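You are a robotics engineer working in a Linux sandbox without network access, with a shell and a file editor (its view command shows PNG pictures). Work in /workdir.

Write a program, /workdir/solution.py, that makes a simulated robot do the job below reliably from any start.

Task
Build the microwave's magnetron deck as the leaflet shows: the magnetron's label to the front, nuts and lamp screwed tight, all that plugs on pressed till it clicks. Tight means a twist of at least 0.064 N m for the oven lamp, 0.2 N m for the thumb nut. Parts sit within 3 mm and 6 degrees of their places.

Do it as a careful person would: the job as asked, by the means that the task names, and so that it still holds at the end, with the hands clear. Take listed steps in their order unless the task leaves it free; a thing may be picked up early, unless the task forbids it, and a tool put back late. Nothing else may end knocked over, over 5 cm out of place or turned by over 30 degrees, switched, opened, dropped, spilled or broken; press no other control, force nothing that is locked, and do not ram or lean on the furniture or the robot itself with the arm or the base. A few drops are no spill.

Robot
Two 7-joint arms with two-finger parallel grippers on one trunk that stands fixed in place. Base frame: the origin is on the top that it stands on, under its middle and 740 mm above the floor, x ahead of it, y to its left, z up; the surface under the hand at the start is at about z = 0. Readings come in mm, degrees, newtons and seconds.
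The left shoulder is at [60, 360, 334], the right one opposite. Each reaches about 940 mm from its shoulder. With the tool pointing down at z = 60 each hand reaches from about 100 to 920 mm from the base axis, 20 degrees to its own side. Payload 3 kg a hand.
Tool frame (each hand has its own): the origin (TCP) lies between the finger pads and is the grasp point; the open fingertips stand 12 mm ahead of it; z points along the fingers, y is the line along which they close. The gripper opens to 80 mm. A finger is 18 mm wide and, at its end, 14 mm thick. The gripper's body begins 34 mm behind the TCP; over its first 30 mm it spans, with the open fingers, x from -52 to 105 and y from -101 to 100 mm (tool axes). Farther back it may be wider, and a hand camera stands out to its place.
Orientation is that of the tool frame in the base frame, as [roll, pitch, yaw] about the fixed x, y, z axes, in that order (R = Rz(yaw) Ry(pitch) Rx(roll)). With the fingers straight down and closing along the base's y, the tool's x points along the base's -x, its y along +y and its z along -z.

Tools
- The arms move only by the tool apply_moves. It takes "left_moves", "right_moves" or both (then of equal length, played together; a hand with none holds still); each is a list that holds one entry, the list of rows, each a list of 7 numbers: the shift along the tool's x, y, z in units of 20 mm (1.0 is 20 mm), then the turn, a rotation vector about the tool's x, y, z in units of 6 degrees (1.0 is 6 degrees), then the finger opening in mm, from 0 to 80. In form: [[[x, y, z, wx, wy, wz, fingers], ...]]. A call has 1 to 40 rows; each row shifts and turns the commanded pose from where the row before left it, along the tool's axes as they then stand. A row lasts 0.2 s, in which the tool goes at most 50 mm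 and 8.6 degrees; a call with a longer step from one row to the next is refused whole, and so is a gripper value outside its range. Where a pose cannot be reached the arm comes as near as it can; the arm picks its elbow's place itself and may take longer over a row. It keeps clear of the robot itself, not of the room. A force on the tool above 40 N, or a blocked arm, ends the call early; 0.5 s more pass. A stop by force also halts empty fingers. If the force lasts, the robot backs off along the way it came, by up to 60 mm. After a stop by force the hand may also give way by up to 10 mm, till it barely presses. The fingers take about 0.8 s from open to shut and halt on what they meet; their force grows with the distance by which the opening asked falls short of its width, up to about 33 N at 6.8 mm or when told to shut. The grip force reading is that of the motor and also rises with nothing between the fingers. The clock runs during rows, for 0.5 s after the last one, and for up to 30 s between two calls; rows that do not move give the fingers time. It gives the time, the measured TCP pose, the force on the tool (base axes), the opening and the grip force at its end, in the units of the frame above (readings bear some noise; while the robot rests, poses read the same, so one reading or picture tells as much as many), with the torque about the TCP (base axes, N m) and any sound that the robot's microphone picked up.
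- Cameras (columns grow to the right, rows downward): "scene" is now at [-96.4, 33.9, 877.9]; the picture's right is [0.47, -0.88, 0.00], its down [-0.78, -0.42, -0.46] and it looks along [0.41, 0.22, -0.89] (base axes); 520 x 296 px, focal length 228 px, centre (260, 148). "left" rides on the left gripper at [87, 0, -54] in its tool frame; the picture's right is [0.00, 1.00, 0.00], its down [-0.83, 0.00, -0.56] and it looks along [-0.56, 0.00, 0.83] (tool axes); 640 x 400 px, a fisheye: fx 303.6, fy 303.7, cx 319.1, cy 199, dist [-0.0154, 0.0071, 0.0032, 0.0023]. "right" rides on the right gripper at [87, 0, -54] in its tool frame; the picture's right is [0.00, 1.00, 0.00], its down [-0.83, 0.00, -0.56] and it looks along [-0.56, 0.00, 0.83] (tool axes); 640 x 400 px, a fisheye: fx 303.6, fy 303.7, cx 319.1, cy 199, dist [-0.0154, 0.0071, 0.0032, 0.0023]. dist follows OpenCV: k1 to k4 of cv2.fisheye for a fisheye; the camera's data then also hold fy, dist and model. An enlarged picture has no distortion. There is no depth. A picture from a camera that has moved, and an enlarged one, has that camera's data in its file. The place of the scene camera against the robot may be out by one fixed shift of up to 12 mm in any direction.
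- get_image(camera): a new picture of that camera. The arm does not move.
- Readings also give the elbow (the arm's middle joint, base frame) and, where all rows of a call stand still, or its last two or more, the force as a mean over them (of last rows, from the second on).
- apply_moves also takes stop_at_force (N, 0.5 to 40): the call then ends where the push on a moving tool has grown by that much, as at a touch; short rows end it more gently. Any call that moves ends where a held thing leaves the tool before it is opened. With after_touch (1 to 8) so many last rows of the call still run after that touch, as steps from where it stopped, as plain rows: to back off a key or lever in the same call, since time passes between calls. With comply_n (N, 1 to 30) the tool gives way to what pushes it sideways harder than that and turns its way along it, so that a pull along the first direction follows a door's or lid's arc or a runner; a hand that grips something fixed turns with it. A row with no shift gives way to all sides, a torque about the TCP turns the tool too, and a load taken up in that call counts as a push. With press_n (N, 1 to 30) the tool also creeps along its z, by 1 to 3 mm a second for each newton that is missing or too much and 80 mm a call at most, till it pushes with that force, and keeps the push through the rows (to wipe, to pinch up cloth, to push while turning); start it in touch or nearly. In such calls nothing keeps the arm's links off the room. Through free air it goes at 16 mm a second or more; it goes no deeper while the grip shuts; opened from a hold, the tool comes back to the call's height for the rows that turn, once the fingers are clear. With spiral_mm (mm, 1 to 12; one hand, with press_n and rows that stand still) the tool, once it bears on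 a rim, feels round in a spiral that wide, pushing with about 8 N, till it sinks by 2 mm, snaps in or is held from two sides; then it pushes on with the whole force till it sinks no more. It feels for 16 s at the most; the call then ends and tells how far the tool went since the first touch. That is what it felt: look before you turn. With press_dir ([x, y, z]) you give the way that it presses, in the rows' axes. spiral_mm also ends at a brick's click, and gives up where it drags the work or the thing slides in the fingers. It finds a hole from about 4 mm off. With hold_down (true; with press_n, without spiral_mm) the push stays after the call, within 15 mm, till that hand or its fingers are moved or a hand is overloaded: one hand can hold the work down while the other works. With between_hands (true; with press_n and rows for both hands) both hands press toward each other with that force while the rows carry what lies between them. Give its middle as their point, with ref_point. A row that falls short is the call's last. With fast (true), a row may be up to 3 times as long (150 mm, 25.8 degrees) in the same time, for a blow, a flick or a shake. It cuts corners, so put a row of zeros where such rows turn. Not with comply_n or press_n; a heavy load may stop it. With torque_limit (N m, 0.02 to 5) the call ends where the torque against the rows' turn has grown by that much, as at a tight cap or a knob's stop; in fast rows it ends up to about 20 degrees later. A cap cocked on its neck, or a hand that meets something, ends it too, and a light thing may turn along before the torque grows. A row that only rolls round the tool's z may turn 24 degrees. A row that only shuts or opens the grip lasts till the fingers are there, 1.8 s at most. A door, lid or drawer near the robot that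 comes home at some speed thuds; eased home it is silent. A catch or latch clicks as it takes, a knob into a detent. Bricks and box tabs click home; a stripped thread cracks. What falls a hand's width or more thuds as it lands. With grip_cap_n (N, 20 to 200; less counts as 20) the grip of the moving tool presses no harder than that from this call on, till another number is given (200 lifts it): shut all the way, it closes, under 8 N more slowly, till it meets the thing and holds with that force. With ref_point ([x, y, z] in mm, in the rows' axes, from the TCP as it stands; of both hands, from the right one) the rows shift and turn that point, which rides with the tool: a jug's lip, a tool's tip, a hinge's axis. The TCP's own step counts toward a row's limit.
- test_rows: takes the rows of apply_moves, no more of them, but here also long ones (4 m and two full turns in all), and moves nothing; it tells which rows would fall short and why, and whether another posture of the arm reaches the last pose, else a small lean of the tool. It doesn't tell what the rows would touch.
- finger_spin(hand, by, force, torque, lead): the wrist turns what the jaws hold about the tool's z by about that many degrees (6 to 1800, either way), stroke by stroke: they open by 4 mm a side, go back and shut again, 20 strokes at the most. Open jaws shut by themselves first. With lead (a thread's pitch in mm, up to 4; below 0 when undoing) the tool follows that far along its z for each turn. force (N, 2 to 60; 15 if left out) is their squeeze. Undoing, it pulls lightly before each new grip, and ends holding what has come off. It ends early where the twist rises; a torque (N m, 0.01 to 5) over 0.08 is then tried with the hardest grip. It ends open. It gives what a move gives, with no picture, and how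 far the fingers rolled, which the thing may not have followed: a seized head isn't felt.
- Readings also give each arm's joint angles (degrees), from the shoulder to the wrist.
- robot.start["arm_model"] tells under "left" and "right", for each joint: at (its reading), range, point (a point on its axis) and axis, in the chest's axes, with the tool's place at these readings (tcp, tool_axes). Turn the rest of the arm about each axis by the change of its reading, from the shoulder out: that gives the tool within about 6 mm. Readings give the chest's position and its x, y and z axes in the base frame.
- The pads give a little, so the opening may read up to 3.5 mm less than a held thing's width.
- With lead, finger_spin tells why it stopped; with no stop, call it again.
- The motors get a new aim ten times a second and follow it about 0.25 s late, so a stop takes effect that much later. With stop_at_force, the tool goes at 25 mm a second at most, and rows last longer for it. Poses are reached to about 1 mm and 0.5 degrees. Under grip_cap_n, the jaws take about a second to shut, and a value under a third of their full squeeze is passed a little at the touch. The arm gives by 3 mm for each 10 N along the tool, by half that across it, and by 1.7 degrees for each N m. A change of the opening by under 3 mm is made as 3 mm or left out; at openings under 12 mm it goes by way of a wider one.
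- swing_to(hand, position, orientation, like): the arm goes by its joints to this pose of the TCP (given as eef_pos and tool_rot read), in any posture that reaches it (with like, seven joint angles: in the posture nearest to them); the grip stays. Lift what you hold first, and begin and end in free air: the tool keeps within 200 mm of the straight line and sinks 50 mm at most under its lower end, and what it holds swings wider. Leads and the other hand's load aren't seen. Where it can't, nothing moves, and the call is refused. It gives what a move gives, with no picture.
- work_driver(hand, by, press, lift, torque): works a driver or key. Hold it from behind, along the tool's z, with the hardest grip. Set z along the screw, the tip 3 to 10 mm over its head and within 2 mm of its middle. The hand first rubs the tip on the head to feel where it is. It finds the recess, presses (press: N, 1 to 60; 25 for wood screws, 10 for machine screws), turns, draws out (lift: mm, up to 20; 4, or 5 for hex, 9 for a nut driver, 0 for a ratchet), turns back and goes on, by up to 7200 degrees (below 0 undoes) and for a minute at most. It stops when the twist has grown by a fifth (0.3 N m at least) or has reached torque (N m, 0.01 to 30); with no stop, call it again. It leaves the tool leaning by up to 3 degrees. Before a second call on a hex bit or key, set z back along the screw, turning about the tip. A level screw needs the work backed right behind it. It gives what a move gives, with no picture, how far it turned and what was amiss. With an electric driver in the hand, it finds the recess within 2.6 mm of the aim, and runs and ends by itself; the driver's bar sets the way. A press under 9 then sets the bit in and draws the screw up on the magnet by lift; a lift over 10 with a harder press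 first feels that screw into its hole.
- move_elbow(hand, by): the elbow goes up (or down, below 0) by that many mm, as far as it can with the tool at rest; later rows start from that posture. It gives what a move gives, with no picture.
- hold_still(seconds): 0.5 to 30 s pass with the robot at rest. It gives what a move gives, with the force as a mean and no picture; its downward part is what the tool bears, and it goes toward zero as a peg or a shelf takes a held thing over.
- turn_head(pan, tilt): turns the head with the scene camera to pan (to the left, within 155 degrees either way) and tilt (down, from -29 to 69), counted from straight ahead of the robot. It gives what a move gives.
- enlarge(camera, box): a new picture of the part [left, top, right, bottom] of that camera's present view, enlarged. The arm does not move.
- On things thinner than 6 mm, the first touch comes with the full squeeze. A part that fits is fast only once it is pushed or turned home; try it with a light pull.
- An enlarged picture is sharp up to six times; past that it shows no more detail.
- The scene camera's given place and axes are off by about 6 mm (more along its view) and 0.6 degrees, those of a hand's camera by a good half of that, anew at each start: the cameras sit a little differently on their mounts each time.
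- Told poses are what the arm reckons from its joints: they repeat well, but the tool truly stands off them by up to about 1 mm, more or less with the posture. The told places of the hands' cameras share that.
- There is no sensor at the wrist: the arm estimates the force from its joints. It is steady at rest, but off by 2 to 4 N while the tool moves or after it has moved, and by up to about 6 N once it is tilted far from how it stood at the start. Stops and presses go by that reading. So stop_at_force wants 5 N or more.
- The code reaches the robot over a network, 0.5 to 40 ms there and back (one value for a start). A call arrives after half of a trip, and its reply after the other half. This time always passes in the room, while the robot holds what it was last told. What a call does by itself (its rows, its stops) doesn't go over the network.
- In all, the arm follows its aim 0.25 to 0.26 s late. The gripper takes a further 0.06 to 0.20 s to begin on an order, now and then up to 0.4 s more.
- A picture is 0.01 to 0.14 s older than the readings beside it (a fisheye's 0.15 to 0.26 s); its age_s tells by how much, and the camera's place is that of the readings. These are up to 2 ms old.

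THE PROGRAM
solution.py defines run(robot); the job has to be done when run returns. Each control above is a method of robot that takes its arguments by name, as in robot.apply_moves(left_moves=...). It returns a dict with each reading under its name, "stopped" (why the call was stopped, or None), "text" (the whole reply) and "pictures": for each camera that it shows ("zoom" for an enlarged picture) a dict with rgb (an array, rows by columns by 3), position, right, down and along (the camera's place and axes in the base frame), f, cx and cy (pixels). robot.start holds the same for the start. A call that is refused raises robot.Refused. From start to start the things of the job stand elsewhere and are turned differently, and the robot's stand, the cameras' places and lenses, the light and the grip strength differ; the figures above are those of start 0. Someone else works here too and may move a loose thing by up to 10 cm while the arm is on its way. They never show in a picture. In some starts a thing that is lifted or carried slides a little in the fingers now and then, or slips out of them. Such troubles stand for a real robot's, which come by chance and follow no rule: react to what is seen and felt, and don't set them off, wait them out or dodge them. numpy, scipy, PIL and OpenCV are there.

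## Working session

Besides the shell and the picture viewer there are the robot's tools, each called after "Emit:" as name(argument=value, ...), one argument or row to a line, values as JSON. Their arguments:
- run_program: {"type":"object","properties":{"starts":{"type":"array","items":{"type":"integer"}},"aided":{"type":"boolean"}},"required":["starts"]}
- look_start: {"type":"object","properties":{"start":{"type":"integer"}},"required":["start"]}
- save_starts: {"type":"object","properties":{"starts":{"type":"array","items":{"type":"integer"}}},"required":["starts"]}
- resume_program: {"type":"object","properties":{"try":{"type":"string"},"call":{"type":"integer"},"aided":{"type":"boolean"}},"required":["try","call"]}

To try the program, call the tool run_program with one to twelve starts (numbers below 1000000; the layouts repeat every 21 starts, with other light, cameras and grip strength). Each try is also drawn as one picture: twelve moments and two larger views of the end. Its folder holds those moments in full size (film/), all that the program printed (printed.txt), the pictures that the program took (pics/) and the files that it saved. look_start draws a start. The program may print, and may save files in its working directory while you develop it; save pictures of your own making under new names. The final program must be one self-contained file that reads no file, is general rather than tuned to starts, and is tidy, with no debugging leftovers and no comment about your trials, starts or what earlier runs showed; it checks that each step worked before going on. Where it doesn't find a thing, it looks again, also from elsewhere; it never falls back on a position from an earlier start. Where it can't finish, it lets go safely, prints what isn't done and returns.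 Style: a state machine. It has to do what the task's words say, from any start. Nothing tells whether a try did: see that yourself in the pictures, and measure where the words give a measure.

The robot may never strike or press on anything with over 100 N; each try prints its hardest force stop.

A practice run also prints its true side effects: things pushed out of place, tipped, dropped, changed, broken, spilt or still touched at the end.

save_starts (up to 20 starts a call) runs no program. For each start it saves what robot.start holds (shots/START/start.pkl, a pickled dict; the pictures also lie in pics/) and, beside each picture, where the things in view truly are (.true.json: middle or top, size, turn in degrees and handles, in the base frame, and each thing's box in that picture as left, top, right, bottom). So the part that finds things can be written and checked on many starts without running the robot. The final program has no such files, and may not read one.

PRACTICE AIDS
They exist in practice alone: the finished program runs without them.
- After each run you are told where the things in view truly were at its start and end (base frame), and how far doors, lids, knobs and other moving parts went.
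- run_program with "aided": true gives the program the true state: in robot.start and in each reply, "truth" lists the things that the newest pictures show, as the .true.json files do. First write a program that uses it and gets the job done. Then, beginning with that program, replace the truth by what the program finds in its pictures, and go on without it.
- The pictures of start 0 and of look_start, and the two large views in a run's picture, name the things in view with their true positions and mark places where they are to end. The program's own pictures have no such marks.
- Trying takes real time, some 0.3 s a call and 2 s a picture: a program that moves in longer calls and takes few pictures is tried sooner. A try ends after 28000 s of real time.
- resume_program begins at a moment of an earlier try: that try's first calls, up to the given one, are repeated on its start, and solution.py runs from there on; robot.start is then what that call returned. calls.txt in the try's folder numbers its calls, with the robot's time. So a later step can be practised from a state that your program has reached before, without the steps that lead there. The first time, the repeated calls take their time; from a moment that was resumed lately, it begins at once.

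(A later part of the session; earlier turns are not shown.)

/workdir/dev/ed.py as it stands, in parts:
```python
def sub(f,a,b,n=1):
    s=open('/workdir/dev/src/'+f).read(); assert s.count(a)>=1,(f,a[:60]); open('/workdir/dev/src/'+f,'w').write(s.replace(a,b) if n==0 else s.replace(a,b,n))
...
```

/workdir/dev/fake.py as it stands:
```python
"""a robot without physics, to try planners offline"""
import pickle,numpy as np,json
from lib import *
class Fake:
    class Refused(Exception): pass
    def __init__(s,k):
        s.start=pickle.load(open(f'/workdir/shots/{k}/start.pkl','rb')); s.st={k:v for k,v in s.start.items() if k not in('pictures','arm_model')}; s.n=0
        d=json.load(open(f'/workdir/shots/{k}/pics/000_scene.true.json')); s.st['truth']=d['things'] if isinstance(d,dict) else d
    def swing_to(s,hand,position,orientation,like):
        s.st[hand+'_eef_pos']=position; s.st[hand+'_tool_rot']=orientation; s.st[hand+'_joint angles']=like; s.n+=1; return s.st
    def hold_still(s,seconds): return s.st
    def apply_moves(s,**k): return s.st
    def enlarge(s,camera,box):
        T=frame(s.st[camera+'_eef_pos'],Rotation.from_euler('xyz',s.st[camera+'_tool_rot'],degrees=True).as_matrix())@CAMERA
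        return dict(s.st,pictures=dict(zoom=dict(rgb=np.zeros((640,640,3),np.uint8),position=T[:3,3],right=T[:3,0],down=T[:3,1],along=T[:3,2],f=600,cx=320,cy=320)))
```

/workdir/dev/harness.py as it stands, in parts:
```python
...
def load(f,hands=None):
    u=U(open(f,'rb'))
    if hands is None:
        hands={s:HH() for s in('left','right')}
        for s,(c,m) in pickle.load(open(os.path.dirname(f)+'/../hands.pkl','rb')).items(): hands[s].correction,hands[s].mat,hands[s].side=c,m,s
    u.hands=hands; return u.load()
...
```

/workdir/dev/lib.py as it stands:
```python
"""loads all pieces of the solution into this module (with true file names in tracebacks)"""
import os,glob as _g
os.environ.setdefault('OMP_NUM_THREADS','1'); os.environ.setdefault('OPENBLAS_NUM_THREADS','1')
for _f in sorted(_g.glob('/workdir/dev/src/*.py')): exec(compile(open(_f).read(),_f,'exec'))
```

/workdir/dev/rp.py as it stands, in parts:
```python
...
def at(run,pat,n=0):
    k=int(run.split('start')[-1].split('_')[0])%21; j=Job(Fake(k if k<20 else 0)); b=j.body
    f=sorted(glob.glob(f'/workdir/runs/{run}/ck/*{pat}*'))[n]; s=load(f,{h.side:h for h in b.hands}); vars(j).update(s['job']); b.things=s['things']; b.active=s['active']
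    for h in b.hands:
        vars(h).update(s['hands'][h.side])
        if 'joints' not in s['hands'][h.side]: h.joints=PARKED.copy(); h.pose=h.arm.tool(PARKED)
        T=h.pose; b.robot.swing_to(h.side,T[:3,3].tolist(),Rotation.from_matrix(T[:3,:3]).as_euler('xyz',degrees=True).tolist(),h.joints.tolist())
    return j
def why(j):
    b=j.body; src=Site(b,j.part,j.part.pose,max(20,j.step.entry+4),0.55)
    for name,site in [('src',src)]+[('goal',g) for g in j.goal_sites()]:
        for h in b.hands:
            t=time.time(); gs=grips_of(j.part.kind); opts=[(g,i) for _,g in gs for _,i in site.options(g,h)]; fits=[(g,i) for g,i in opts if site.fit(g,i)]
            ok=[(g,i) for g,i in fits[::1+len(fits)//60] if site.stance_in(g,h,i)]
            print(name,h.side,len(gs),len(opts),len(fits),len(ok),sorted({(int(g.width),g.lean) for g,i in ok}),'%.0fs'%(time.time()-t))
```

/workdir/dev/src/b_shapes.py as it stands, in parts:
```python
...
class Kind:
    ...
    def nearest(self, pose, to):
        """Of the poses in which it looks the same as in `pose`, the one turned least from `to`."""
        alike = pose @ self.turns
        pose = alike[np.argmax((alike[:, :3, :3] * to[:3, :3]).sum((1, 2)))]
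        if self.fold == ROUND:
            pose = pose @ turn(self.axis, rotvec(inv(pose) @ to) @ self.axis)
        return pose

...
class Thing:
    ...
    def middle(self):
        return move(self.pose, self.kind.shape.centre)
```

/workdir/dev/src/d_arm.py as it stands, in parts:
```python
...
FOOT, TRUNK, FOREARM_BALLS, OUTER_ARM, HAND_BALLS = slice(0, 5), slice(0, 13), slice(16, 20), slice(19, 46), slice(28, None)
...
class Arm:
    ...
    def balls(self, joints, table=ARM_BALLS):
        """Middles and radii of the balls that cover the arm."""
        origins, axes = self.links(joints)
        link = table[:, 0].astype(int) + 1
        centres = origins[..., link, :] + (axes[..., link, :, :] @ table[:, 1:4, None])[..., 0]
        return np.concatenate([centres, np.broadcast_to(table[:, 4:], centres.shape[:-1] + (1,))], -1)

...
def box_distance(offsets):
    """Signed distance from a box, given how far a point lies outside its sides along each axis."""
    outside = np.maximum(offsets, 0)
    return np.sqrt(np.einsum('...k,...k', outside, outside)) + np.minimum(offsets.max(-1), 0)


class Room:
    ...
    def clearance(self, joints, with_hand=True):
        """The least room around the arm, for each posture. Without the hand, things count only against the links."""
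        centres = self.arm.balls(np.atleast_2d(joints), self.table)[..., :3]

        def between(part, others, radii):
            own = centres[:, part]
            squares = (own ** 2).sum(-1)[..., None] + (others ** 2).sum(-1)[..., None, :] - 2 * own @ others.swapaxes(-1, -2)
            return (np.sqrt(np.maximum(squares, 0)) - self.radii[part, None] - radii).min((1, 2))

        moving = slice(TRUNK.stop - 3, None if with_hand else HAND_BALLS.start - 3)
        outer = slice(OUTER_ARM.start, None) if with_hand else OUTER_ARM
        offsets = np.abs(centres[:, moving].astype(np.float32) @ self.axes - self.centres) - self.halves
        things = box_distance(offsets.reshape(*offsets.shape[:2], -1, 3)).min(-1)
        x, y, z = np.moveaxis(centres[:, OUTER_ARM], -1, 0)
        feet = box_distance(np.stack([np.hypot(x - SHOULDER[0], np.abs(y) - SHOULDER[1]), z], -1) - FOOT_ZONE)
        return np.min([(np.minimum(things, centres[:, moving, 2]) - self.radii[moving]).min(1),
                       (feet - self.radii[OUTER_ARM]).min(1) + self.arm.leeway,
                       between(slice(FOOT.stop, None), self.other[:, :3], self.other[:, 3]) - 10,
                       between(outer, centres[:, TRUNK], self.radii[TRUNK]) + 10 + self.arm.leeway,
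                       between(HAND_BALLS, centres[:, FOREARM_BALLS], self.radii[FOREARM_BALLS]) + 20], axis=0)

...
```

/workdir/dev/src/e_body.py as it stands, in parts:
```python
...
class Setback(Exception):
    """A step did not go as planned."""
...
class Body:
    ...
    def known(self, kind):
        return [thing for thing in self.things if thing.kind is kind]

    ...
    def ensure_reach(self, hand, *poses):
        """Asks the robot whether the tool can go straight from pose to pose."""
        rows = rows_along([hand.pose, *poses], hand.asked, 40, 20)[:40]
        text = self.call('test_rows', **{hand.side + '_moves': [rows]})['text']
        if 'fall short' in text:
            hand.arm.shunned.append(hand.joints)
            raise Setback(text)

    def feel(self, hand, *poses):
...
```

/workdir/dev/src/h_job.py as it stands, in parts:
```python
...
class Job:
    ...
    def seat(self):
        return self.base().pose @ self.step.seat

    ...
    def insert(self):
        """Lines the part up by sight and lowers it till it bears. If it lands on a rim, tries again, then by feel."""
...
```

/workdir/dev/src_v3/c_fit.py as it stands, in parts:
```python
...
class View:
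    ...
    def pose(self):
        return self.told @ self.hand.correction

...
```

```bash
cd /workdir/dev/src; sed -n 331,640p h_job.py
```

```text
        if self.loose(kind):
            return self.choose
        self.setbacks += 3
        raise Setback(f'no {kind.name} is to be seen')

    # -- States: taking a part to its seat

    def goal_sites(self):
        """The part where it is let go on its seat; a round one also in finer turns."""
        step = self.step
        height = step.bearing - 1 if step.twist else 0
        for notch in (15, 3)[:1 + (step.kind.fold == ROUND)]:
            yield Site(self.body, self.part, shift(z=height) @ self.seat(), step.entry - height + 6, notch=notch)

    def plan(self):
        """Chooses the hand and the grip; if none serves at both ends, a place to lay the part down on the way."""
        body, part = self.body, self.part
        self.step.fast = False
        source = Site(body, part, part.pose, max(20, self.step.entry + 4), 0.55)
        for goal in self.goal_sites():
            plan = best_grip([source, goal], body.hands, self.penalty)
            if plan:
                break
        self.direct = plan is not None
        if not self.direct and best_grip([source], body.hands) and best_grip([goal], body.hands):
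            plan = stopover(body, part, goal, lambda site: best_grip([source, site], body.hands, self.penalty))
        if plan is None:
            raise self.no_way(f'bring the {part.kind.name} to its seat')
        self.grip, (self.source, self.goal) = plan[1]
        self.hand = self.source.hand
        print('  plan %.1f' % plan[0], self.hand.side, 'lean', self.grip.lean, 'width', self.grip.width, 'direct', self.direct, 'open %.0f %.0f' % (self.source.opening, self.goal.opening), 'way', len(self.source.way), len(self.goal.way))  # dev
        return self.pick

    def pick(self):
        """Goes down round the part with open fingers, grips it and lifts it."""
        body, hand, part, stance = self.body, self.hand, self.part, self.source
        body.travel(hand, stance.joints)
        body.open_to(hand, stance.opening)
        part.pose = part.kind.nearest(part.pose, stance.at)

        def sight():
            self.sight_part()
            return part.pose @ self.grip.tool

        tool = self.close_in(stance, sight)
        body.feel(hand, stance.way[-1] @ tool, tool)
        body.open_to(hand, 0, grip_cap_n=part.kind.squeeze)
        print('  gripped %.1f of %.1f' % (hand.opening, self.grip.width), np.round(gap(hand.pose, tool), 1))  # dev
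        if abs(hand.opening + 1.5 - self.grip.width) > 4.5:
            raise Setback(f'the fingers missed the {part.kind.name}')
        hold = inv(hand.pose) @ part.pose
        seated = hold @ self.grip.tool
        hand.load, hand.hold = part, shift(y=-seated[1, 3]) @ align(seated[:3, 1], Y) @ hold
        if body.glide(hand, hand.trail[-1], step=5, stop_at_force=20)['stopped']:
            hand.load, self.step.fast = None, self.step.clicks
            raise Setback(f'the {part.kind.name} does not come free')
        hand.trail.pop()
        self.misses = 0
        return self.carry if self.direct else self.set_down

    def replan(self):
        """Chooses anew where to take the part, as it now lies in the fingers."""
        body, hand = self.body, self.hand
        body.back_out(hand)
        self.grip = Grip(inv(hand.hold), hand.opening + 1, self.grip.lean)
        for goal in self.goal_sites():
            plan = goal.stance(self.grip, hand) if self.misses < 4 else None
            if plan:
                break
        self.direct = plan is not None
        plan = plan or stopover(body, self.part, goal, lambda site: site.stance(self.grip, hand))
        if plan is None:
            raise self.no_way(f'put the {self.part.kind.name} down')
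        self.goal = plan[1]
        return self.carry if self.direct else self.set_down

    def carry(self):
        """Brings the part over its seat."""
        body, hand, stance = self.body, self.hand, self.goal
        body.travel(hand, stance.joints)
        self.views, self.target = [], self.step.kind.nearest(self.seat(), stance.at)
        self.sight_target()
        slid, swung = gap(inv(hand.hold), self.grip.tool)
        if slid > 4 or swung > 8:
            return self.replan
        raised = frame(Z * (stance.at[2, 3] - self.seat()[2, 3]))
        body.feel(hand, *[offset @ raised @ self.target @ inv(hand.hold) for offset in stance.way[1:]])
        return self.insert

    def insert(self):
        """Lines the part up by sight and lowers it till it bears. If it lands on a rim, tries again, then by feel."""
        body, hand, step = self.body, self.hand, self.step
        self.sight_target()
        tool = self.target @ inv(hand.hold)
        over = shift(z=step.entry + 6) @ tool
        body.ensure_reach(hand, over, shift(z=step.bearing) @ tool)
        body.feel(hand, shift(z=step.entry + 3) @ tool)
        hand.trail[-1] = over
        body.clicked = False
        print('  off', (hand.pose[:3, 3] - tool[:3, 3]).round(1), rotvec(hand.pose @ inv(tool)).round(1), end='')  # dev
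        body.glide(hand, shift(z=min(step.bearing - 3, 0)) @ tool, step=1.2, stop_at_force=TOUCH)
        print('  down to %.1f' % self.height(), hand.force.round(1))  # dev
        rim = (step.entry + step.bearing) / 2
        if self.height() > rim and self.misses and not body.clicked:
            body.press(hand, 12, 3, spiral_mm=3)
            print('  spiral to %.1f' % self.height(), (hand.pose[:3, 3] - tool[:3, 3]).round(1), hand.force.round(1))  # dev
        if self.height() <= rim or body.clicked:
            return self.press
        self.misses += 1
        body.glide(hand, hand.trail.pop(), step=3)
        if self.misses >= 4:
            raise Setback(f'the {step.kind.name} does not go in')
        return self.insert

    def press(self):
        """Pushes the part home: till it clicks, if it is one that does."""
        body, step = self.body, self.step
        if step.clicks:
            for force in (20, 30):
                if not body.clicked:
                    body.press(self.hand, force, 8)
                    print('  pressed to %.1f' % self.height(), self.hand.force.round(1), body.clicked)  # dev
            step.fast = body.clicked
        elif self.height() > step.bearing + 0.5:
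            body.press(self.hand, 12, 6)
            print('  pressed to %.1f' % self.height(), self.hand.force.round(1), body.clicked)  # dev
        self.let_go()
        return self.check

    def set_down(self):
        """Lays the part on the table."""
        body, hand, stance = self.body, self.hand, self.goal
        body.travel(hand, stance.joints)
        self.sight_load(body.picture(hand, corners_of(self.part), 0.2))
        tool = stance.at @ inv(hand.hold)
        body.feel(hand, *[offset @ tool for offset in stance.way[1:]])
        hand.trail.append(hand.pose)
        body.glide(hand, shift(z=-2) @ tool, step=1.5, stop_at_force=6)
        self.let_go()
        body.back_out(hand)
        self.setbacks += 1
        return self.study if self.setbacks <= MOST_SETBACKS else self.give_up

    def let_go(self):
        """Opens the fingers and lifts them off the part."""
        body, hand = self.body, self.hand
        hand.load = None
        body.open_to(hand, self.goal.opening)
        body.glide(hand, frame(Z * (hand.trail.pop() - hand.pose)[2, 3]) @ hand.pose, step=5)

    def screw(self):
        """Puts open fingers round the part that is to be screwed down."""
        body, step = self.body, self.step
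        for self.sway, notch in itertools.product(SWAYS, (15, 3)):
            site = Site(body, self.part, self.seat(), step.entry + 6, notch=notch, sway=self.sway)
            plan = best_grip([site], body.hands, self.penalty)
            if plan:
                break
        else:
            raise self.no_way(f'turn the {step.kind.name}')
        self.grip, (self.goal,) = plan[1]
        self.hand = hand = self.goal.hand
        print('  sway %.1f' % plan[0], hand.side, 'lean', self.grip.lean, self.sway, 'open', self.goal.opening, 'way', len(self.goal.way), 'z %.1f' % self.grip.tool[2, 3])  # dev
        body.travel(hand, self.goal.joints)
        body.open_to(hand, self.goal.opening)
        self.views, self.target = [], self.goal.at

        def sight():
            self.sight_target()
            return self.target @ self.grip.tool

        tool = self.close_in(self.goal, sight)
        body.feel(hand, self.goal.way[-1] @ tool, tool)
        body.ensure_reach(hand, *site.swayed(tool))
        return self.roll

    def roll(self):
        """Runs the part down its thread, and well past the turns that it takes."""
        body, hand, step = self.body, self.hand, self.step
        reach = self.sway[0]
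        laps = int(360 * ((max(self.height(), 0) + 0.7) / step.lead + 1.5) / (11 * reach - 7))
        for bout in np.array_split(range(laps), 1 + laps // 30):
            body.open_to(hand, 0, grip_cap_n=20)
            if abs(hand.opening + 1.5 - self.grip.width) > 3:
                raise Setback(f'the fingers missed the {step.kind.name}')
            side, tool = unit(hand.pose[:3, 1] * [1, 1, 0]), self.target @ self.grip.tool
            print('  centre %.1f %.1f' % ((hand.pose - tool)[:3, 3] @ side, hand.opening), end='')  # dev
            self.target = frame(side * ((hand.pose - tool)[:3, 3] @ side)) @ self.target
            body.open_to(hand, self.grip.width + 2.2)
            body.roll(hand, self.target @ self.grip.tool, reach, len(bout))
        self.part.pose = self.target
        return self.tighten

    def tighten(self):
        """Twists the part in short strokes. If most end on the torque it is tight, and gets a few more without a limit."""
        body, hand, step = self.body, self.hand, self.step
        axis, tool = frame(self.target[:3, 3]), self.target @ self.grip.tool
        arc = [axis @ turn(Z, degrees) @ inv(axis) @ tool for degrees in np.linspace(1, -1, 4) * self.sway[1]]
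        body.open_to(hand, min(self.goal.opening, self.grip.width + 7))
        held = sum(body.twist(hand, arc, step.kind.squeeze, torque_limit=0.2) for _ in range(6))
        print('  held', held)  # dev
        self.rounds += 1
        if held < 4 and self.rounds < 3:
            return self.roll
        for _ in range(4):
            body.twist(hand, arc, step.kind.squeeze)
        step.fast = True
        body.glide(hand, tool)
        self.let_go()
        return self.check

    def check(self):
        """Looks at the part from just above it and from free air."""
        body, hand, part = self.body, self.hand, self.part
        if self.step.fast:
            part.pose = self.target
        self.views = [body.picture(hand, corners_of(part), 0.4, slop=0.1)]
        body.back_out(hand)
        self.views.append(body.picture(hand, np.vstack([corners_of(part), around(part.middle, 40)]), 0.2, slop=0.1))
        found, sightings = refine(part, self.views, self.others(part), narrowing(3, 0.7), 2, 3)
        print('  check %.2f share %.2f' % (agreement(sightings), max(s.share for s in sightings)), end='')  # dev
        part.pose = found.pose
        state = agreement(sightings) > 0.25 and self.verdict()
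        if not state:
            raise Setback(f'the {part.kind.name} does not sit right')
        return state

    def verdict(self):
        """The next state if the views show the part on its seat, else None."""
        step, part = self.step, self.part
        seat = self.sight_seat() if gap(part.pose, self.seat())[0] < 30 else None
        if seat is None:
            return None
        offset = part.kind.nearest(inv(seat) @ part.pose, np.eye(4))
        print('  verdict', offset[:3, 3].round(1), rotvec(offset).round(1), step.fast)  # dev
        if step.twist and part.kind.same(offset, shift(z=np.clip(offset[2, 3], -2, step.bearing + 2)), 3, 10):
            if not step.fast or offset[2, 3] > (1.5 if self.rounds < 4 else 3):
                part.pose, step.fast = self.seat() @ shift(z=offset[2, 3]), False
                return self.screw if self.rounds < 9 else None
        elif step.clicks != step.fast or step.twist or not part.kind.same(offset, np.eye(4), *((3, 8) if step.fast else (2.5, 4.5))):
            return None
        flat = frame(offset[:3, 3] * [1, 1, 0]) @ turn(Z, rotvec(offset)[2])
        part.pose, step.part = self.seat() @ (np.eye(4) if step.fast else flat), part
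        if step.base is DECK:
            self.shift_deck(frame((seat - self.seat())[:3, 3] * [0.4, 0.4, 0]))
        return self.settle

    # -- States: setbacks, and the end

    def recover(self):
        """Gets the hands back to free air, and takes the step up again."""
        for hand in self.body.hands:
            if hand.trail and not hand.load:
                self.body.open_to(hand, min(WIDE, max(hand.asked, self.grip.width + 6)))
            self.body.back_out(hand)
        if self.step is None:
            return self.finish if self.fitted() else self.survey
        if self.astray:
            return self.locate
        if any(hand.load for hand in self.body.hands):
            return self.replan
        if self.part is None:
            return self.make_room
        return self.study if self.part in self.loose(self.step.kind) else self.search

    def locate(self):
        """Finds the deck anew, and with it all that is fitted."""
        deck, fits = self.body.known(DECK)[0], []
        views = self.look_round(corners_of(deck), 450, 2, 15, 0.2)
        others = self.others(deck, *self.fitted())
        found = guesses(DECK, [Evidence(view, DECK, others) for view in views], self.body.on_table)
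        for guess in [deck] + [thing for _, thing in found[:3]]:
            riders = [Thing(part.kind, guess.pose @ inv(deck.pose) @ part.pose) for part in self.fitted()]
            fits.append(refine(guess, views, others + riders, narrowing(15, 1.5), *DECK.slack))
        change = max(fits, key=lambda fit: agreement(fit[1]))[0].pose @ inv(deck.pose)
        print('  deck', [round(agreement(f[1]), 2) for f in fits], (move(change, deck.middle) - deck.middle).round(1), rotvec(change).round(2))  # dev
        self.shift_deck(change)
        self.astray = False
        return self.recover

    def finish(self):
        """Takes both hands away from the work."""
        for hand in self.body.hands[::1 if self.body.active is self.body.hands[0] else -1]:
            self.body.travel(hand, PARKED)
        return self.report

    def give_up(self):
        """Lowers what is held till it bears, lets go, and leaves."""
        body, hand = self.body, self.hand or self.body.active
        with contextlib.suppress(Setback):
            if hand.load:
                hand.trail.append(hand.pose)
                body.glide(hand, shift(z=-2 - hand.load.kind.shape.lowest(hand.load.pose)) @ hand.pose, step=5, stop_at_force=6)
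                hand.load = None
        with contextlib.suppress(Setback):
            body.open_to(hand, min(WIDE, hand.opening + 10))
            self.finish()
        return self.report

    def report(self):
        undone = [step.kind.name for step in self.steps if not step.part]
        print('Not done: ' + ', '.join(undone) if undone else 'The magnetron deck is built.')


def run(robot):
    Job(robot).run()
```

```bash
cd /workdir; cat dev/harness.py dev/rp.py dev/sb.sh; ls runs 2>/dev/null | head -0; ls -d */ | head; ls -d */025* 
```

```text
"""dev wrapper: logs, checkpoints (ck/NN.pkl at each choose), pictures with overlays; resumes by time_s"""
import sys,time,pickle,os,glob,traceback,json
import lib
from lib import *
KINDS={k.name:k for k in vars(lib).values() if isinstance(k,Kind)}; KINDS.update({k.name:k for k in TRAYS})
class P(pickle.Pickler):
    def persistent_id(s,o):
        if isinstance(o,Kind): return ('f',[k for k in np.arange(0,810)/10 if False] or float(o.shape.solids[0].points[:,1].max()*-2)) if o.name=='fingers' else ('k',o.name)
        if isinstance(o,Hand): return ('h',o.side)
class U(pickle.Unpickler):
    def persistent_load(s,p): return KINDS[p[1]] if p[0]=='k' else fingers_at(round(p[1],1)) if p[0]=='f' else s.hands[p[1]]
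def dump(o,f):
    with open(f,'wb') as h: P(h).dump(o)
class HH: pass
def load(f,hands=None):
    u=U(open(f,'rb'))
    if hands is None:
        hands={s:HH() for s in('left','right')}
        for s,(c,m) in pickle.load(open(os.path.dirname(f)+'/../hands.pkl','rb')).items(): hands[s].correction,hands[s].mat,hands[s].side=c,m,s
    u.hands=hands; return u.load()
TN={'magnetron deck':'deck','mesh gasket':'gasket','fan motor':'motor','air duct':'duct','rubber grommet':'grommet','thumb nut':'nut','thermal cutout':'cutout','filter box lid':'lid','blower wheel':'wheel','cartridge fuse':'fuse','power relay':'relay','terminal boot':'boot','oven lamp':'lamp'}
def truth(job,b):
    p=job.part; ts=[t for t in getattr(b,'truth',None) or [] if TN.get(t['name'],t['name'])==p.kind.name]
    if ts:
        t=min(ts,key=lambda t:np.linalg.norm(t['centre']-p.middle)); print('  TRUE',np.array(t['centre']),'yaw',t['yaw'],'tilt',t['tilt'],'mine',(p.middle-t['centre']).round(1),'yaw %.0f'%np.degrees(np.arctan2(p.pose[1,0],p.pose[0,0])) if p.kind.fold<3 else '')
class Stop(Exception): pass
def drive(robot,stop=lambda job,state:False,patch=None,resume=None):
    out=sys.stdout; sys.stdout=open('log.txt','w',buffering=1); os.makedirs('ck',exist_ok=True); os.makedirs('v',exist_ok=True)
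    np.set_printoptions(suppress=True,linewidth=200)
    t=robot.start['time_s']; saved=None; cv2.setNumThreads(1)
    if t>0:
        fs=sorted([f for f in sorted(glob.glob('/workdir/runs/*start%s/ck/*.pkl'%os.getcwd().split('start')[-1])) if not resume or all(w in f for w in resume.split())],key=lambda f:-abs(float(f.split('_')[-1][:-4])-t)); print('time',t)
        st=pickle.load(open('/workdir/shots/1/start.pkl','rb')); robot_start=dict(robot.start); 
        lens=pickle.load(open(os.path.dirname(fs[-1])+'/../lens.pkl','rb')); robot_start.update(lens)
        class R:
            start=robot_start
            def __getattr__(s,n): return getattr(robot,n)
        job=Job(R()); b=job.body; saved=load(fs[-1],{h.side:h for h in b.hands}); print('resumed',fs[-1])
        for h in b.hands: vars(h).update({k:v for k,v in saved['hands'][h.side].items() if k not in('joints','pose')})
        b.things,b.active=saved['things'],saved['active']; fresh=job.steps; vars(job).update(saved['job'])
        for a in job.steps:
            n=min((n for n in fresh if n.kind is a.kind),key=lambda n:gap(n.seat,a.seat)[0])
            for k,v in vars(n).items():
                if k not in('part','fast') or not hasattr(a,k): setattr(a,k,v)
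    else:
        job=Job(robot); b=job.body; lens=dict(arm_model=robot.start['arm_model'],pictures={s:{k:robot.start['pictures'][s][k] for k in('f','cx','cy')} for s in('left','right')})
    pickle.dump(lens,open('lens.pkl','wb'))
    call=b.call; clock=[t,0]; texts=open('texts.txt','w',buffering=1)
    def c(n,**k):
        try: r=call(n,**k)
        except Setback as e:
            texts.write('REFUSED %s %s %s\n'%(n,k,e)); print('  REFUSED',n,e,*([np.round(k['like']),'from',np.round([h for h in b.hands if h.side==k['hand']][0].joints),np.round(k['position']),np.round([h for h in b.hands if h.side==k['hand']][0].pose[:3,3])] if n=='swing_to' else [])); raise
        clock[0]=r.get('time_s',clock[0]); b.reply=r
        if n=='enlarge': b.truth=r.get('truth')
        extra=[l for l in r['text'].split('\n') if not l.startswith(('left_','right_','time_s','chest','head','truth','left joints allow','right joints allow'))]
        texts.write('%.2f %s %s | %s\n'%(clock[0],n,{a:v for a,v in k.items() if 'moves' not in a and a not in('position','orientation','like')},' / '.join(extra)[:400]))
        return r
    b.call=c; pic=b.picture
    def p(*a,**k):
        v=pic(*a,**k); clock[1]+=1; print('  [v%d]'%clock[1],end=''); dump((v,[Thing(x.kind,x.pose) for x in b.things if x is not v.hand.load]),'v/%d.pkl'%clock[1]); return v
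    b.picture=p
    if patch: patch(job)
    state=getattr(job,saved['state']) if saved else job.rise; t0=time.time(); n=0
    try:
        while state:
            name=state.__name__; n+=1; i=job.steps.index(job.step) if job.step else -1
            pickle.dump({h.side:(h.correction,h.mat) for h in b.hands},open('hands.pkl','wb'))
            if name not in('rise','survey'):
                dump(dict(state=name,things=b.things,active=b.active,job={k:v for k,v in vars(job).items() if k!='body' and not callable(v)}|({'views':[]} if name in('choose','study') else {}),hands={h.side:{k:getattr(h,k) for k in('correction','mat','asked','load','hold','trail','joints','pose')} for h in b.hands}),'ck/%03d_%s_%.2f.pkl'%(n,name,clock[0]))
            if name!='choose': print('%s %d %s t=%.2f real %.0f cpu %.0f'%(name,i,job.step.kind.name if job.step else '',clock[0],time.time()-t0,time.process_time()))
            if stop(job,name): break
            try:
                state=state()
                if name in('study','check') and job.part: truth(job,b)
            except Setback as e:
                if name in('study','check','pick','carry','insert') and job.part: truth(job,b)
                print('  at',b.active.pose[:3,3].round(1),b.active.force); state=job.after(e)
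    except Exception: traceback.print_exc(file=sys.stdout)
    print('end t=%.2f real %.0f cpu %.0f'%(clock[0],time.time()-t0,time.process_time()))
    sys.stdout=out; return job
import sys,glob,time,re
from lib import *
from fake import Fake
from harness import load
np.set_printoptions(suppress=True,linewidth=200)
def at(run,pat,n=0):
    k=int(run.split('start')[-1].split('_')[0])%21; j=Job(Fake(k if k<20 else 0)); b=j.body
    f=sorted(glob.glob(f'/workdir/runs/{run}/ck/*{pat}*'))[n]; s=load(f,{h.side:h for h in b.hands}); vars(j).update(s['job']); b.things=s['things']; b.active=s['active']
    for h in b.hands:
        vars(h).update(s['hands'][h.side])
        if 'joints' not in s['hands'][h.side]: h.joints=PARKED.copy(); h.pose=h.arm.tool(PARKED)
        T=h.pose; b.robot.swing_to(h.side,T[:3,3].tolist(),Rotation.from_matrix(T[:3,:3]).as_euler('xyz',degrees=True).tolist(),h.joints.tolist())
    return j
def why(j):
    b=j.body; src=Site(b,j.part,j.part.pose,max(20,j.step.entry+4),0.55)
    for name,site in [('src',src)]+[('goal',g) for g in j.goal_sites()]:
        for h in b.hands:
            t=time.time(); gs=grips_of(j.part.kind); opts=[(g,i) for _,g in gs for _,i in site.options(g,h)]; fits=[(g,i) for g,i in opts if site.fit(g,i)]
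            ok=[(g,i) for g,i in fits[::1+len(fits)//60] if site.stance_in(g,h,i)]
            print(name,h.side,len(gs),len(opts),len(fits),len(ok),sorted({(int(g.width),g.lean) for g,i in ok}),'%.0fs'%(time.time()-t))
#!/bin/bash
# sb.sh RUN: setbacks, repeats and ends
for d in /workdir/runs/$1; do echo "== $(basename $d) $(sed 's/ *\[v[0-9]*\]//g' $d/log.txt | awk '/^insert/{n[$2]++} /^set_down/{v[$2]++} /^roll/{r[$2]++} END{for(i=0;i<18;i++){ if(n[i]>1) printf "ins%dx%d ",i,n[i]; if(v[i]) printf "via%dx%d ",i,v[i]; if(r[i]>1) printf "roll%dx%d ",i,r[i]}}')$(grep '^end' $d/log.txt)"
sed 's/ *\[v[0-9]*\]//g' $d/log.txt | awk '/^[a-z_]+ -?[0-9]+ /{st=$1" "$2} /SETBACK|Not done|Error|File "/{print " "st": "$0}' | sed 's/SETBACK //; s/the //g' | cut -c1-${2:-100} | uniq -c | sed 's/^ *1 //; s/^ *\([0-9]\)/ \1x/'; done
dev/
pics/
runs/
shots/
start0/
runs/025_start0
runs/025_start1
runs/025_start11
runs/025_start12
runs/025_start14
runs/025_start18
runs/025_start19
runs/025_start4
runs/025_start8
```

```bash
cd /workdir; sed 's/ *\[v[0-9]*\]//g' runs/025_start19/log.txt | awk '/^study 2/{f=1} f' | head -50 | cut -c1-330; grep -n 'fall short' runs/025_start19/texts.txt | head -3 | cut -c1-500
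```

```text
study 2 relay t=256.60 real 458 cpu 45
  study 0.73 [1.5 0.2] [ 444. -142.   21.] [-0. -1. -0.]
    next to fuse tray 0.29 0.21 [-1.1  0.2  1.1]
  TRUE [ 444. -141.   22.] yaw 44.0 tilt 90 mine [-0.  -1.2 -0.8] yaw -136
plan 2 relay t=269.90 real 478 cpu 51
  plan 35.2 right lean -80 width 40 direct False open 54 54 way 2 2
pick 2 relay t=269.90 real 484 cpu 54
  part 0.80 share 1.00 [0.7 0.3 0.1] [0.8 0.1]
  part 0.79 share 0.98 [ 0.1 -0.3 -0.1] [0.3 0.1]
  gripped 39.1 of 40.0 [1.2 0.4]
set_down 2 relay t=293.60 real 505 cpu 55
  in hand 0.70 (0.70, next 0.52) [0.2 0.7 0.7] [-0.1 -0.3  0.3]study 2 relay t=311.70 real 524 cpu 55
  study 0.80 [0.8 0.3] [ 550. -559.   13.] [-0. -1. -0.]
  TRUE [ 550. -559.   14.] yaw 1.0 tilt 90 mine [-0.3 -0.5 -0.2] yaw -180
plan 2 relay t=327.70 real 552 cpu 60
  plan 14.8 right lean -45 width 30 direct True open 44 44 way 2 4
pick 2 relay t=327.70 real 554 cpu 61
  part 0.79 share 1.00 [0.2 1.  0.4] [1.1 0.3]
  part 0.74 share 1.00 [-0.2 -0.1 -0.1] [0.2 0.1]
  gripped 29.4 of 30.0 [0.4 0.4]
carry 2 relay t=346.10 real 572 cpu 61
  REFUSED swing_to swing_to was refused: it found no way there; nothing moved [ -18.  -39.   65.  163. -156.   -4. -152.] from [-21. -13.  41. 145. -91.  22. -92.] [ 328. -200.  183.] [ 546. -191.  287.]
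  in hand 0.63 (0.63, next 0.39) [-1.3 -0.8  1.6] [-0.2 -0.2 -0.9]  base 0.58 0.58 w148 [ 0.5  0.3 -0.1] [ 0.04 -0.02 -0.02]
  TRUE [ 335. -201.  170.] yaw 90.0 tilt 0 mine [ 1.  -0.1 -0.7] yaw 90
  at [ 328.5 -200.3  182.6] [2.7 1.5 1.5]
SETBACK right hand would fall short: row 4 (row 4: the arm would meet the robot's body; short by 11.0 mm and 0.0 degrees; another posture of the arm reaches the last pose)
recover 2 relay t=360.50 real 599 cpu 62
replan 2 relay t=360.50 real 599 cpu 62
carry 2 relay t=360.50 real 599 cpu 62
  REFUSED swing_to swing_to was refused: it found no way there; nothing moved [ -18.  -40.   67.  163. -159.   -4. -146.] from [ -19.  -39.   64.  161. -155.   -6. -151.] [ 326. -199.  183.] [ 335. -186.  193.]
  in hand 0.65 (0.65, next 0.47) [-0.2  0.1 -0. ] [0.3 0.9 0.9]  base 0.57 0.58 w149 [ 0.4  0.5 -0.1] [ 0.03 -0.01 -0.06]
  TRUE [ 333. -200.  171.] yaw 89.0 tilt 0 mine [ 0.4  0.2 -0.6] yaw 89
  at [ 326.  -199.1  183.6] [2.4 2.5 0.8]
SETBACK right hand would fall short: row 4 (row 4: the arm would meet the robot's body; short by 8.0 mm and 0.0 degrees; another posture of the arm reaches the last pose)
recover 2 relay t=366.70 real 609 cpu 62
replan 2 relay t=366.70 real 609 cpu 62
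carry 2 relay t=366.70 real 609 cpu 62
  in hand 0.66 (0.66, next 0.48) [-0.5 -0.2 -0.3] [-0.1 -0.  -0.4]  base 0.60 0.60 w118 [ 0.2  0.4 -0.1] [ 0.07 -0.15 -0.09]
  TRUE [ 333. -200.  200.] yaw 90.0 tilt 1 mine [ 0.6 -0.1 -0.1] yaw 90
  at [ 325.8 -199.3  212.5] [3.  2.  2.2]
SETBACK right hand would fall short: row 5 (row 5: the arm would meet the robot's body; short by 9.0 mm and 0.0 degrees; another posture of the arm reaches the last pose)
recover 2 relay t=370.70 real 617 cpu 63
replan 2 relay t=370.70 real 617 cpu 63
carry 2 relay t=370.70 real 617 cpu 63
  in hand 0.66 (0.66, next 0.48) [ 0.   0.  -0.1] [-0.1  0.1 -0.2]  base 0.60 0.60 w118 [ 0.3  0.4 -0.1] [ 0.07 -0.15 -0.08]
  TRUE [ 333. -200.  200.] yaw 90.0 tilt 1 mine [ 0.6 -0.1 -0. ] yaw 90
  at [ 325.9 -199.3  212.5] [3.2 1.9 2.1]
SETBACK right hand would fall short: row 5 (row 5: the arm would meet the robot's body; short by 9.0 mm and 0.0 degrees; another posture of the arm reaches the last pose)
recover 2 relay t=373.00 real 622 cpu 63
replan 2 relay t=373.00 real 622 cpu 63
220:360.50 test_rows {} | right hand would fall short: row 4 (row 4: the arm would meet the robot's body; short by 11.0 mm and 0.0 degrees; another posture of the arm reaches the last pose)
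226:366.70 test_rows {} | right hand would fall short: row 4 (row 4: the arm would meet the robot's body; short by 8.0 mm and 0.0 degrees; another posture of the arm reaches the last pose)
231:370.70 test_rows {} | right hand would fall short: row 5 (row 5: the arm would meet the robot's body; short by 9.0 mm and 0.0 degrees; another posture of the arm reaches the last pose)
```

```bash
cd /workdir; grep -h 'fall short\|robot.s body\|itself' runs/02[2-5]*/texts.txt | sed 's/^[0-9.]* //; s/[0-9]\+/N/g' | cut -c1-260 | sort | uniq -c | sort -rn | head -20
```

```text
      7 test_rows {} | right hand would fall short: row N (row N: the arm would meet the robot's body; short by N.N mm and N.N degrees; another posture of the arm reaches the last pose)
      1 test_rows {} | right hand would fall short: row N, N, N, N (row N: the arm would meet the robot's body; short by N.N mm and N.N degrees; no clear posture reaches the last pose from here; it does with the tool turned by [N.N, N.N, N.N] degrees about the base ax
      1 test_rows {} | left hand would fall short: row N (row N: the arm would meet the robot's body; short by N.N mm and N.N degrees; no clear posture reaches the last pose from here; it does with the tool turned by [-N.N, -N.N, -N.N] degrees about the base axes)
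      1 apply_moves {} | right hand out of reach, approached as far as the arm can: row N (row N: the arm would meet the robot's body; short by N.N mm and N.N degrees) / stops so far: N, the hardest at N N
```

```bash
cd /workdir/dev; ls ../runs/025_start19/ck | grep -i 'carry\|replan' | head -20; cat > /tmp/t1.py <<'E'
import sys; sys.path.insert(0,'/workdir/dev')
from rp import *
def terms(arm,q,table=ARM_BALLS):
    c=arm.balls(q,table); r=c[:,3]; c=c[:,:3]
    def btw(a,b):
        ia=np.arange(len(c))[a]; ib=np.arange(len(c))[b]
        d=np.linalg.norm(c[ia][:,None]-c[ib],axis=2)-r[ia][:,None]-r[ib]; k=np.unravel_index(d.argmin(),d.shape); return round(d.min()),int(ia[k[0]]),int(ib[k[1]])
    x,y,z=c[OUTER_ARM].T
    feet=box_distance(np.stack([np.hypot(x-60,np.abs(y)-360),z],-1)-FOOT_ZONE)-r[OUTER_ARM]
    return dict(feet=(round(feet.min()),19+int(feet.argmin())),trunk=btw(slice(19,None),TRUNK),fore=btw(HAND_BALLS,FOREARM_BALLS),foretrunk=btw(FOREARM_BALLS,slice(0,10)))
if __name__=='__main__':
  for pat in ['replan_360.50','replan_366.70','replan_370.70']:
    j=at('025_start19',pat); h=j.hand; st=j.goal
    print(pat,h.joints.round(),terms(h.arm,h.joints)); q=h.joints
    for off in st.way[1:]:
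        T=off@j.target@inv(h.hold); q=h.arm.nearest(T,q); print('  ',T[:3,3].round(),q.round(),terms(h.arm,q))
    print('  inner',st.inner.round(),terms(h.arm,st.inner))
E
python3 /tmp/t1.py 2>&1 | tail -20; PYTHONPATH=/workdir/dev python3 -c "
from lib import *
for i,b in enumerate(ARM_BALLS[:28]): print(i,b.astype(int).tolist(),end='; ')"
```

```text
009_carry_165.70.pkl
018_carry_219.30.pkl
032_carry_346.10.pkl
034_replan_360.50.pkl
035_carry_360.50.pkl
037_replan_366.70.pkl
038_carry_366.70.pkl
040_replan_370.70.pkl
041_carry_370.70.pkl
043_replan_373.00.pkl
044_carry_373.00.pkl
046_replan_375.30.pkl
047_carry_375.30.pkl
049_replan_377.70.pkl
050_carry_377.70.pkl
replan_360.50 [ -12.  -37.   50.  169. -130.    0. -188.] {'feet': (102, 28), 'trunk': (8, 23, 8), 'fore': (173, 32, 19), 'foretrunk': (27, 18, 9)}
   [ 327. -199.  123.] [ -16.  -19.   58.  170. -132.   19. -185.] {'feet': (91, 27), 'trunk': (13, 23, 8), 'fore': (183, 32, 19), 'foretrunk': (21, 18, 9)}
   [ 301. -214.   93.] [ -31.  -24.   82.  171. -138.   19. -166.] {'feet': (50, 27), 'trunk': (0, 23, 8), 'fore': (196, 34, 19), 'foretrunk': (10, 18, 9)}
   [ 301. -214.   63.] [ -51.  -23.  105.  169. -140.   25. -160.] {'feet': (42, 27), 'trunk': (8, 20, 8), 'fore': (200, 34, 19), 'foretrunk': (14, 18, 9)}
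  inner [ -56.  -30.  115.  166. -144.   24. -149.] {'feet': (37, 24), 'trunk': (27, 20, 8), 'fore': (202, 36, 19), 'foretrunk': (28, 18, 9)}
replan_366.70 [ -15.  -40.   56.  167. -136.   -3. -178.] {'feet': (103, 28), 'trunk': (7, 23, 8), 'fore': (176, 32, 19), 'foretrunk': (36, 18, 9)}
   [ 327. -199.  123.] [ -23.  -24.   67.  169. -135.   16. -178.] {'feet': (90, 27), 'trunk': (9, 23, 8), 'fore': (187, 32, 19), 'foretrunk': (22, 18, 9)}
   [ 301. -214.   93.] [ -31.  -25.   84.  171. -139.   20. -164.] {'feet': (49, 27), 'trunk': (0, 23, 8), 'fore': (197, 34, 19), 'foretrunk': (9, 18, 9)}
   [ 301. -214.   63.] [ -50.  -25.  106.  169. -140.   25. -158.] {'feet': (41, 24), 'trunk': (8, 20, 8), 'fore': (201, 34, 19), 'foretrunk': (14, 18, 9)}
  inner [ -54.  -32.  114.  166. -145.   22. -145.] {'feet': (37, 24), 'trunk': (30, 20, 8), 'fore': (201, 36, 19), 'foretrunk': (30, 18, 9)}
replan_370.70 [ -13.  -43.   60.  162. -161.   -9. -147.] {'feet': (108, 28), 'trunk': (10, 23, 8), 'fore': (183, 34, 19), 'foretrunk': (62, 17, 9)}
   [ 326. -199.  122.] [ -32.  -35.   85.  164. -150.    8. -149.] {'feet': (89, 27), 'trunk': (9, 23, 8), 'fore': (196, 36, 19), 'foretrunk': (45, 18, 9)}
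   [ 301. -214.   92.] [ -34.  -34.   93.  168. -146.   14. -148.] {'feet': (48, 27), 'trunk': (2, 23, 8), 'fore': (199, 36, 19), 'foretrunk': (23, 18, 9)}
   [ 301. -214.   62.] [ -47.  -33.  108.  167. -145.   20. -144.] {'feet': (40, 27), 'trunk': (25, 20, 8), 'fore': (201, 36, 19), 'foretrunk': (26, 18, 9)}
  inner [ -53.  -33.  115.  166. -144.   23. -145.] {'feet': (34, 24), 'trunk': (28, 20, 8), 'fore': (202, 36, 19), 'foretrunk': (29, 18, 9)}Traceback (most recent call last):
  File "<string>", line 2, in <module>
    from lib import *
  File "/workdir/dev/lib.py", line 4, in <module>
    for _f in sorted(_g.glob('/workdir/dev/src/*.py')): exec(compile(open(_f).read(),_f,'exec'))
                                                        ~~~~^^^^^^^^^^^^^^^^^^^^^^^^^^^^^^^^^^^^
  File "/workdir/dev/src/a_geom.py", line 7, in <module>
    import cv2
ModuleNotFoundError: No module named 'cv2'
```

```bash
cd /workdir/dev; cat > /tmp/t2.py <<'E'
import sys; sys.path[:0]=['/workdir/dev','/tmp']
from t1 import *
import os
arms={h.side:h.arm for h in Job(Fake(0)).body.hands}
rows=[]
for d in sorted(glob.glob('/workdir/runs/02[2-5]*')):
    fs=sorted(glob.glob(d+'/ck/*.pkl'))
    for n,f in enumerate(fs):
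        nm=f.split('/')[-1].split('_')[1]
        if nm not in('press','roll','carry'): continue
        try: s=load(f)
        except Exception as e: continue
        J=s['job']; st=J['source'] if nm=='carry' else J['goal']
        if st is None: continue
        side=st.hand.side; q=st.inner
        if nm!='carry' and 'joints' in s['hands'][side]: q=s['hands'][side]['joints']
        t=terms(arms[side],q); rows.append((t['trunk'][0],t['trunk'][1:],t['feet'][0],d[-11:],nm,J['step'].kind.name,side,'joints' in s['hands'][side] and nm!='carry'))
rows.sort(key=lambda r:r[0])
print(len(rows))
for r in rows[:25]: print(r)
print(np.percentile([r[0] for r in rows],[1,5,10,25,50]))
rows.sort(key=lambda r:r[2])
for r in rows[:8]: print(r)
E
python3 /tmp/t2.py 2>&1 | tail -40
```

```text
Traceback (most recent call last):
  File "/tmp/t2.py", line 2, in <module>
    from t1 import *
  File "/workdir/dev/t1.py", line 15, in <module>
    mont(ims,6,size=250)
    ~~~~^^^^^^^^^^^^^^^^
  File "/workdir/dev/mont.py", line 9, in mont
    H=max(i.shape[0] for i in ims); W=max(i.shape[1] for i in ims)
ValueError: max() iterable argument is empty
```

```bash
cd /workdir/dev; cp /tmp/t1.py terms.py; sed -i 's/from t1 import/from terms import/' /tmp/t2.py; python3 /tmp/t2.py 2>&1 | tail -40
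```

```text
284
(25, (20, 8), 17, '/024_start4', 'carry', 'wheel', 'left', False)
(28, (19, 9), 92, '/025_start8', 'press', 'grommet', 'right', True)
(30, (19, 9), 74, '/024_start0', 'carry', 'nut', 'right', False)
(30, (20, 6), 22, '/025_start8', 'carry', 'grommet', 'right', False)
(31, (30, 2), 22, '/023_start8', 'carry', 'grommet', 'right', False)
(31, (30, 2), 22, '/024_start8', 'carry', 'grommet', 'right', False)
(38, (23, 4), 8, '/024_start8', 'press', 'relay', 'right', False)
(43, (39, 3), 16, '025_start12', 'roll', 'lamp', 'left', True)
(44, (19, 9), 81, '/024_start8', 'press', 'grommet', 'right', False)
(48, (19, 9), 80, '/023_start8', 'press', 'grommet', 'right', False)
(48, (19, 9), 86, '/024_start0', 'carry', 'nut', 'right', False)
(52, (19, 9), 90, '024_start12', 'carry', 'nut', 'right', False)
(56, (19, 9), 50, '/024_start0', 'roll', 'lamp', 'left', False)
(59, (39, 3), 32, '025_start12', 'press', 'lamp', 'left', True)
(60, (19, 9), 114, '/024_start4', 'carry', 'lid', 'left', False)
(65, (28, 3), 33, '023_start13', 'carry', 'nut', 'right', False)
(65, (28, 3), 32, '024_start13', 'carry', 'nut', 'right', False)
(68, (19, 9), 128, '025_start11', 'press', 'capacitor', 'right', True)
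(70, (19, 9), 85, '024_start10', 'carry', 'magnetron', 'left', False)
(70, (19, 9), 85, '024_start10', 'carry', 'magnetron', 'left', False)
(72, (19, 9), 96, '/024_start4', 'carry', 'motor', 'right', False)
(76, (19, 9), 200, '025_start14', 'press', 'boot', 'right', True)
(77, (28, 4), 46, '023_start12', 'press', 'lamp', 'left', False)
(82, (19, 9), 153, '/024_start8', 'press', 'capacitor', 'right', False)
(85, (22, 8), 89, '/024_start0', 'carry', 'magnetron', 'left', False)
[ 30.    60.75  88.   135.75 205.  ]
(38, (23, 4), 8, '/024_start8', 'press', 'relay', 'right', False)
(255, (19, 12), 9, '024_start13', 'carry', 'nut', 'left', False)
(210, (19, 12), 12, '024_start12', 'carry', 'grommet', 'right', False)
(43, (39, 3), 16, '025_start12', 'roll', 'lamp', 'left', True)
(25, (20, 8), 17, '/024_start4', 'carry', 'wheel', 'left', False)
(235, (19, 12), 17, '024_start12', 'carry', 'grommet', 'left', False)
(221, (19, 12), 18, '/024_start0', 'press', 'nut', 'right', False)
(221, (19, 12), 18, '/024_start0', 'roll', 'nut', 'right', False)
```

```bash
cd /workdir/dev; python3 - <<'E'
from ed import *
sub('d_arm',"between(outer, centres[:, TRUNK], self.radii[TRUNK]) + 10 + self.arm.leeway,","2 * (between(outer, centres[:, TRUNK], self.radii[TRUNK]) - 8 + self.arm.leeway),")
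sub('e_body',"""            hand.arm.shunned.append(hand.joints)
            raise Setback(text)""","""            hand.arm.shunned.append(hand.joints)
            hand.arm.leeway -= 5
            raise Setback(text)""")
sub('h_job',"""        if any(hand.load for hand in self.body.hands):
            return self.replan""","""        if any(hand.load for hand in self.body.hands):
            self.misses += 1
            return self.replan""")
E
cat ed.py; sed 's/ *\[v[0-9]*\]//g' ../runs/025_start14/log.txt | awk '/^study 3/{f=1} f' | head -12 | cut -c1-200; ls ../runs/025_start14/ck | grep plan | tail -9 | head -2
```

```text
def sub(f,a,b,n=1):
    s=open('/workdir/dev/src/'+f).read(); assert s.count(a)>=1,(f,a[:60]); open('/workdir/dev/src/'+f,'w').write(s.replace(a,b) if n==0 else s.replace(a,b,n))
def cut(f,a,b,new=''):
    s=open('/workdir/dev/src/'+f).read(); i=s.index(a); j=s.index(b,i); open('/workdir/dev/src/'+f,'w').write(s[:i]+new+s[j:])
study 3 fuse t=353.10 real 638 cpu 72
  study 0.72 [1.5 0.6] [429. -85.  21.] [ 0.   -0.06  1.  ]
    next to fuse tray 0.59 0.31 [ 0.  -0.7 -0.8]
  TRUE [429. -85.  21.] yaw -90.0 tilt 9 mine [-0.5 -0.2  0.2] 
plan 3 fuse t=368.90 real 660 cpu 76
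  at [423.1 -21.4 147.7] [ 1.8 -0.1  0.4]
SETBACK there is no way to bring the fuse to its seat
recover 3 fuse t=368.90 real 662 cpu 78
study 3 fuse t=368.90 real 662 cpu 78
  study 0.70 [0.1 0.1] [429. -85.  21.] [0. 0. 1.]
    next to fuse tray 0.56 0.31 [-0.   0.5 -0.3]
  TRUE [429. -85.  21.] yaw -90.0 tilt 9 mine [-0.4 -0.2  0.2] 
029_plan_298.60.pkl
038_plan_368.90.pklTraceback (most recent call last):
  File "<stdin>", line 2, in <module>
  File "/workdir/dev/ed.py", line 2, in sub
    s=open('/workdir/dev/src/'+f).read(); assert s.count(a)>=1,(f,a[:60]); open('/workdir/dev/src/'+f,'w').write(s.replace(a,b) if n==0 else s.replace(a,b,n))
      ~~~~^^^^^^^^^^^^^^^^^^^^^^^
FileNotFoundError: [Errno 2] No such file or directory: '/workdir/dev/src/d_arm'
```

```bash
cd /workdir/dev; cp -r src src_v4; python3 - <<'E'
from ed import *
sub('d_arm.py',"between(outer, centres[:, TRUNK], self.radii[TRUNK]) + 10 + self.arm.leeway,","2 * (between(outer, centres[:, TRUNK], self.radii[TRUNK]) - 8 + self.arm.leeway),")
sub('e_body.py',"""            hand.arm.shunned.append(hand.joints)
            raise Setback(text)""","""            hand.arm.shunned.append(hand.joints)
            hand.arm.leeway -= 5
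            raise Setback(text)""")
sub('h_job.py',"""        if any(hand.load for hand in self.body.hands):
            return self.replan""","""        if any(hand.load for hand in self.body.hands):
            self.misses += 1
            return self.replan""")
E
cat > /tmp/t3.py <<'E'
import sys; sys.path[:0]=['/workdir/dev']
from rp import *
j=at('025_start14','plan_368.90'); why(j)
print(j.seat()[:3,3], j.body.known(DECK)[0].pose[:2,0], [(t.kind.name,t.middle.round()) for t in j.body.things if np.linalg.norm(t.middle-j.part.middle)<150])
E
python3 /tmp/t3.py
```

```text
src left 162 314 4 0 [] 2s
src right 162 314 4 0 [] 0s
goal left 162 222 83 40 [(10, -32), (10, -24), (10, -18), (10, -13), (10, -7), (10, 0), (10, 7), (10, 13), (10, 18), (10, 24), (10, 32), (37, 0)] 2s
goal right 162 222 83 42 [(10, -32), (10, -24), (10, -18), (10, -13), (10, -7), (10, 0), (10, 7), (10, 13), (10, 18), (10, 24), (10, 32), (37, 0)] 1s
goal left 162 816 309 50 [(10, -24), (10, -18), (10, -13), (10, -7), (10, 0), (10, 7), (10, 13), (10, 18), (10, 24), (10, 32), (37, 0)] 5s
goal right 162 816 309 52 [(10, -24), (10, -18), (10, -13), (10, -7), (10, 0), (10, 7), (10, 13), (10, 18), (10, 24), (10, 32), (37, 0)] 2s
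[220.87719596 -81.26284399  25.08025282] [ 0.01759402 -0.9998442 ] [('fuse tray', array([ 428., -131.,   10.])), ('capacitor', array([346., -81.,  56.])), ('relay', array([282., -80.,  36.])), ('boot', array([346., -81., 100.])), ('fuse', array([429., -85.,  21.]))]
```

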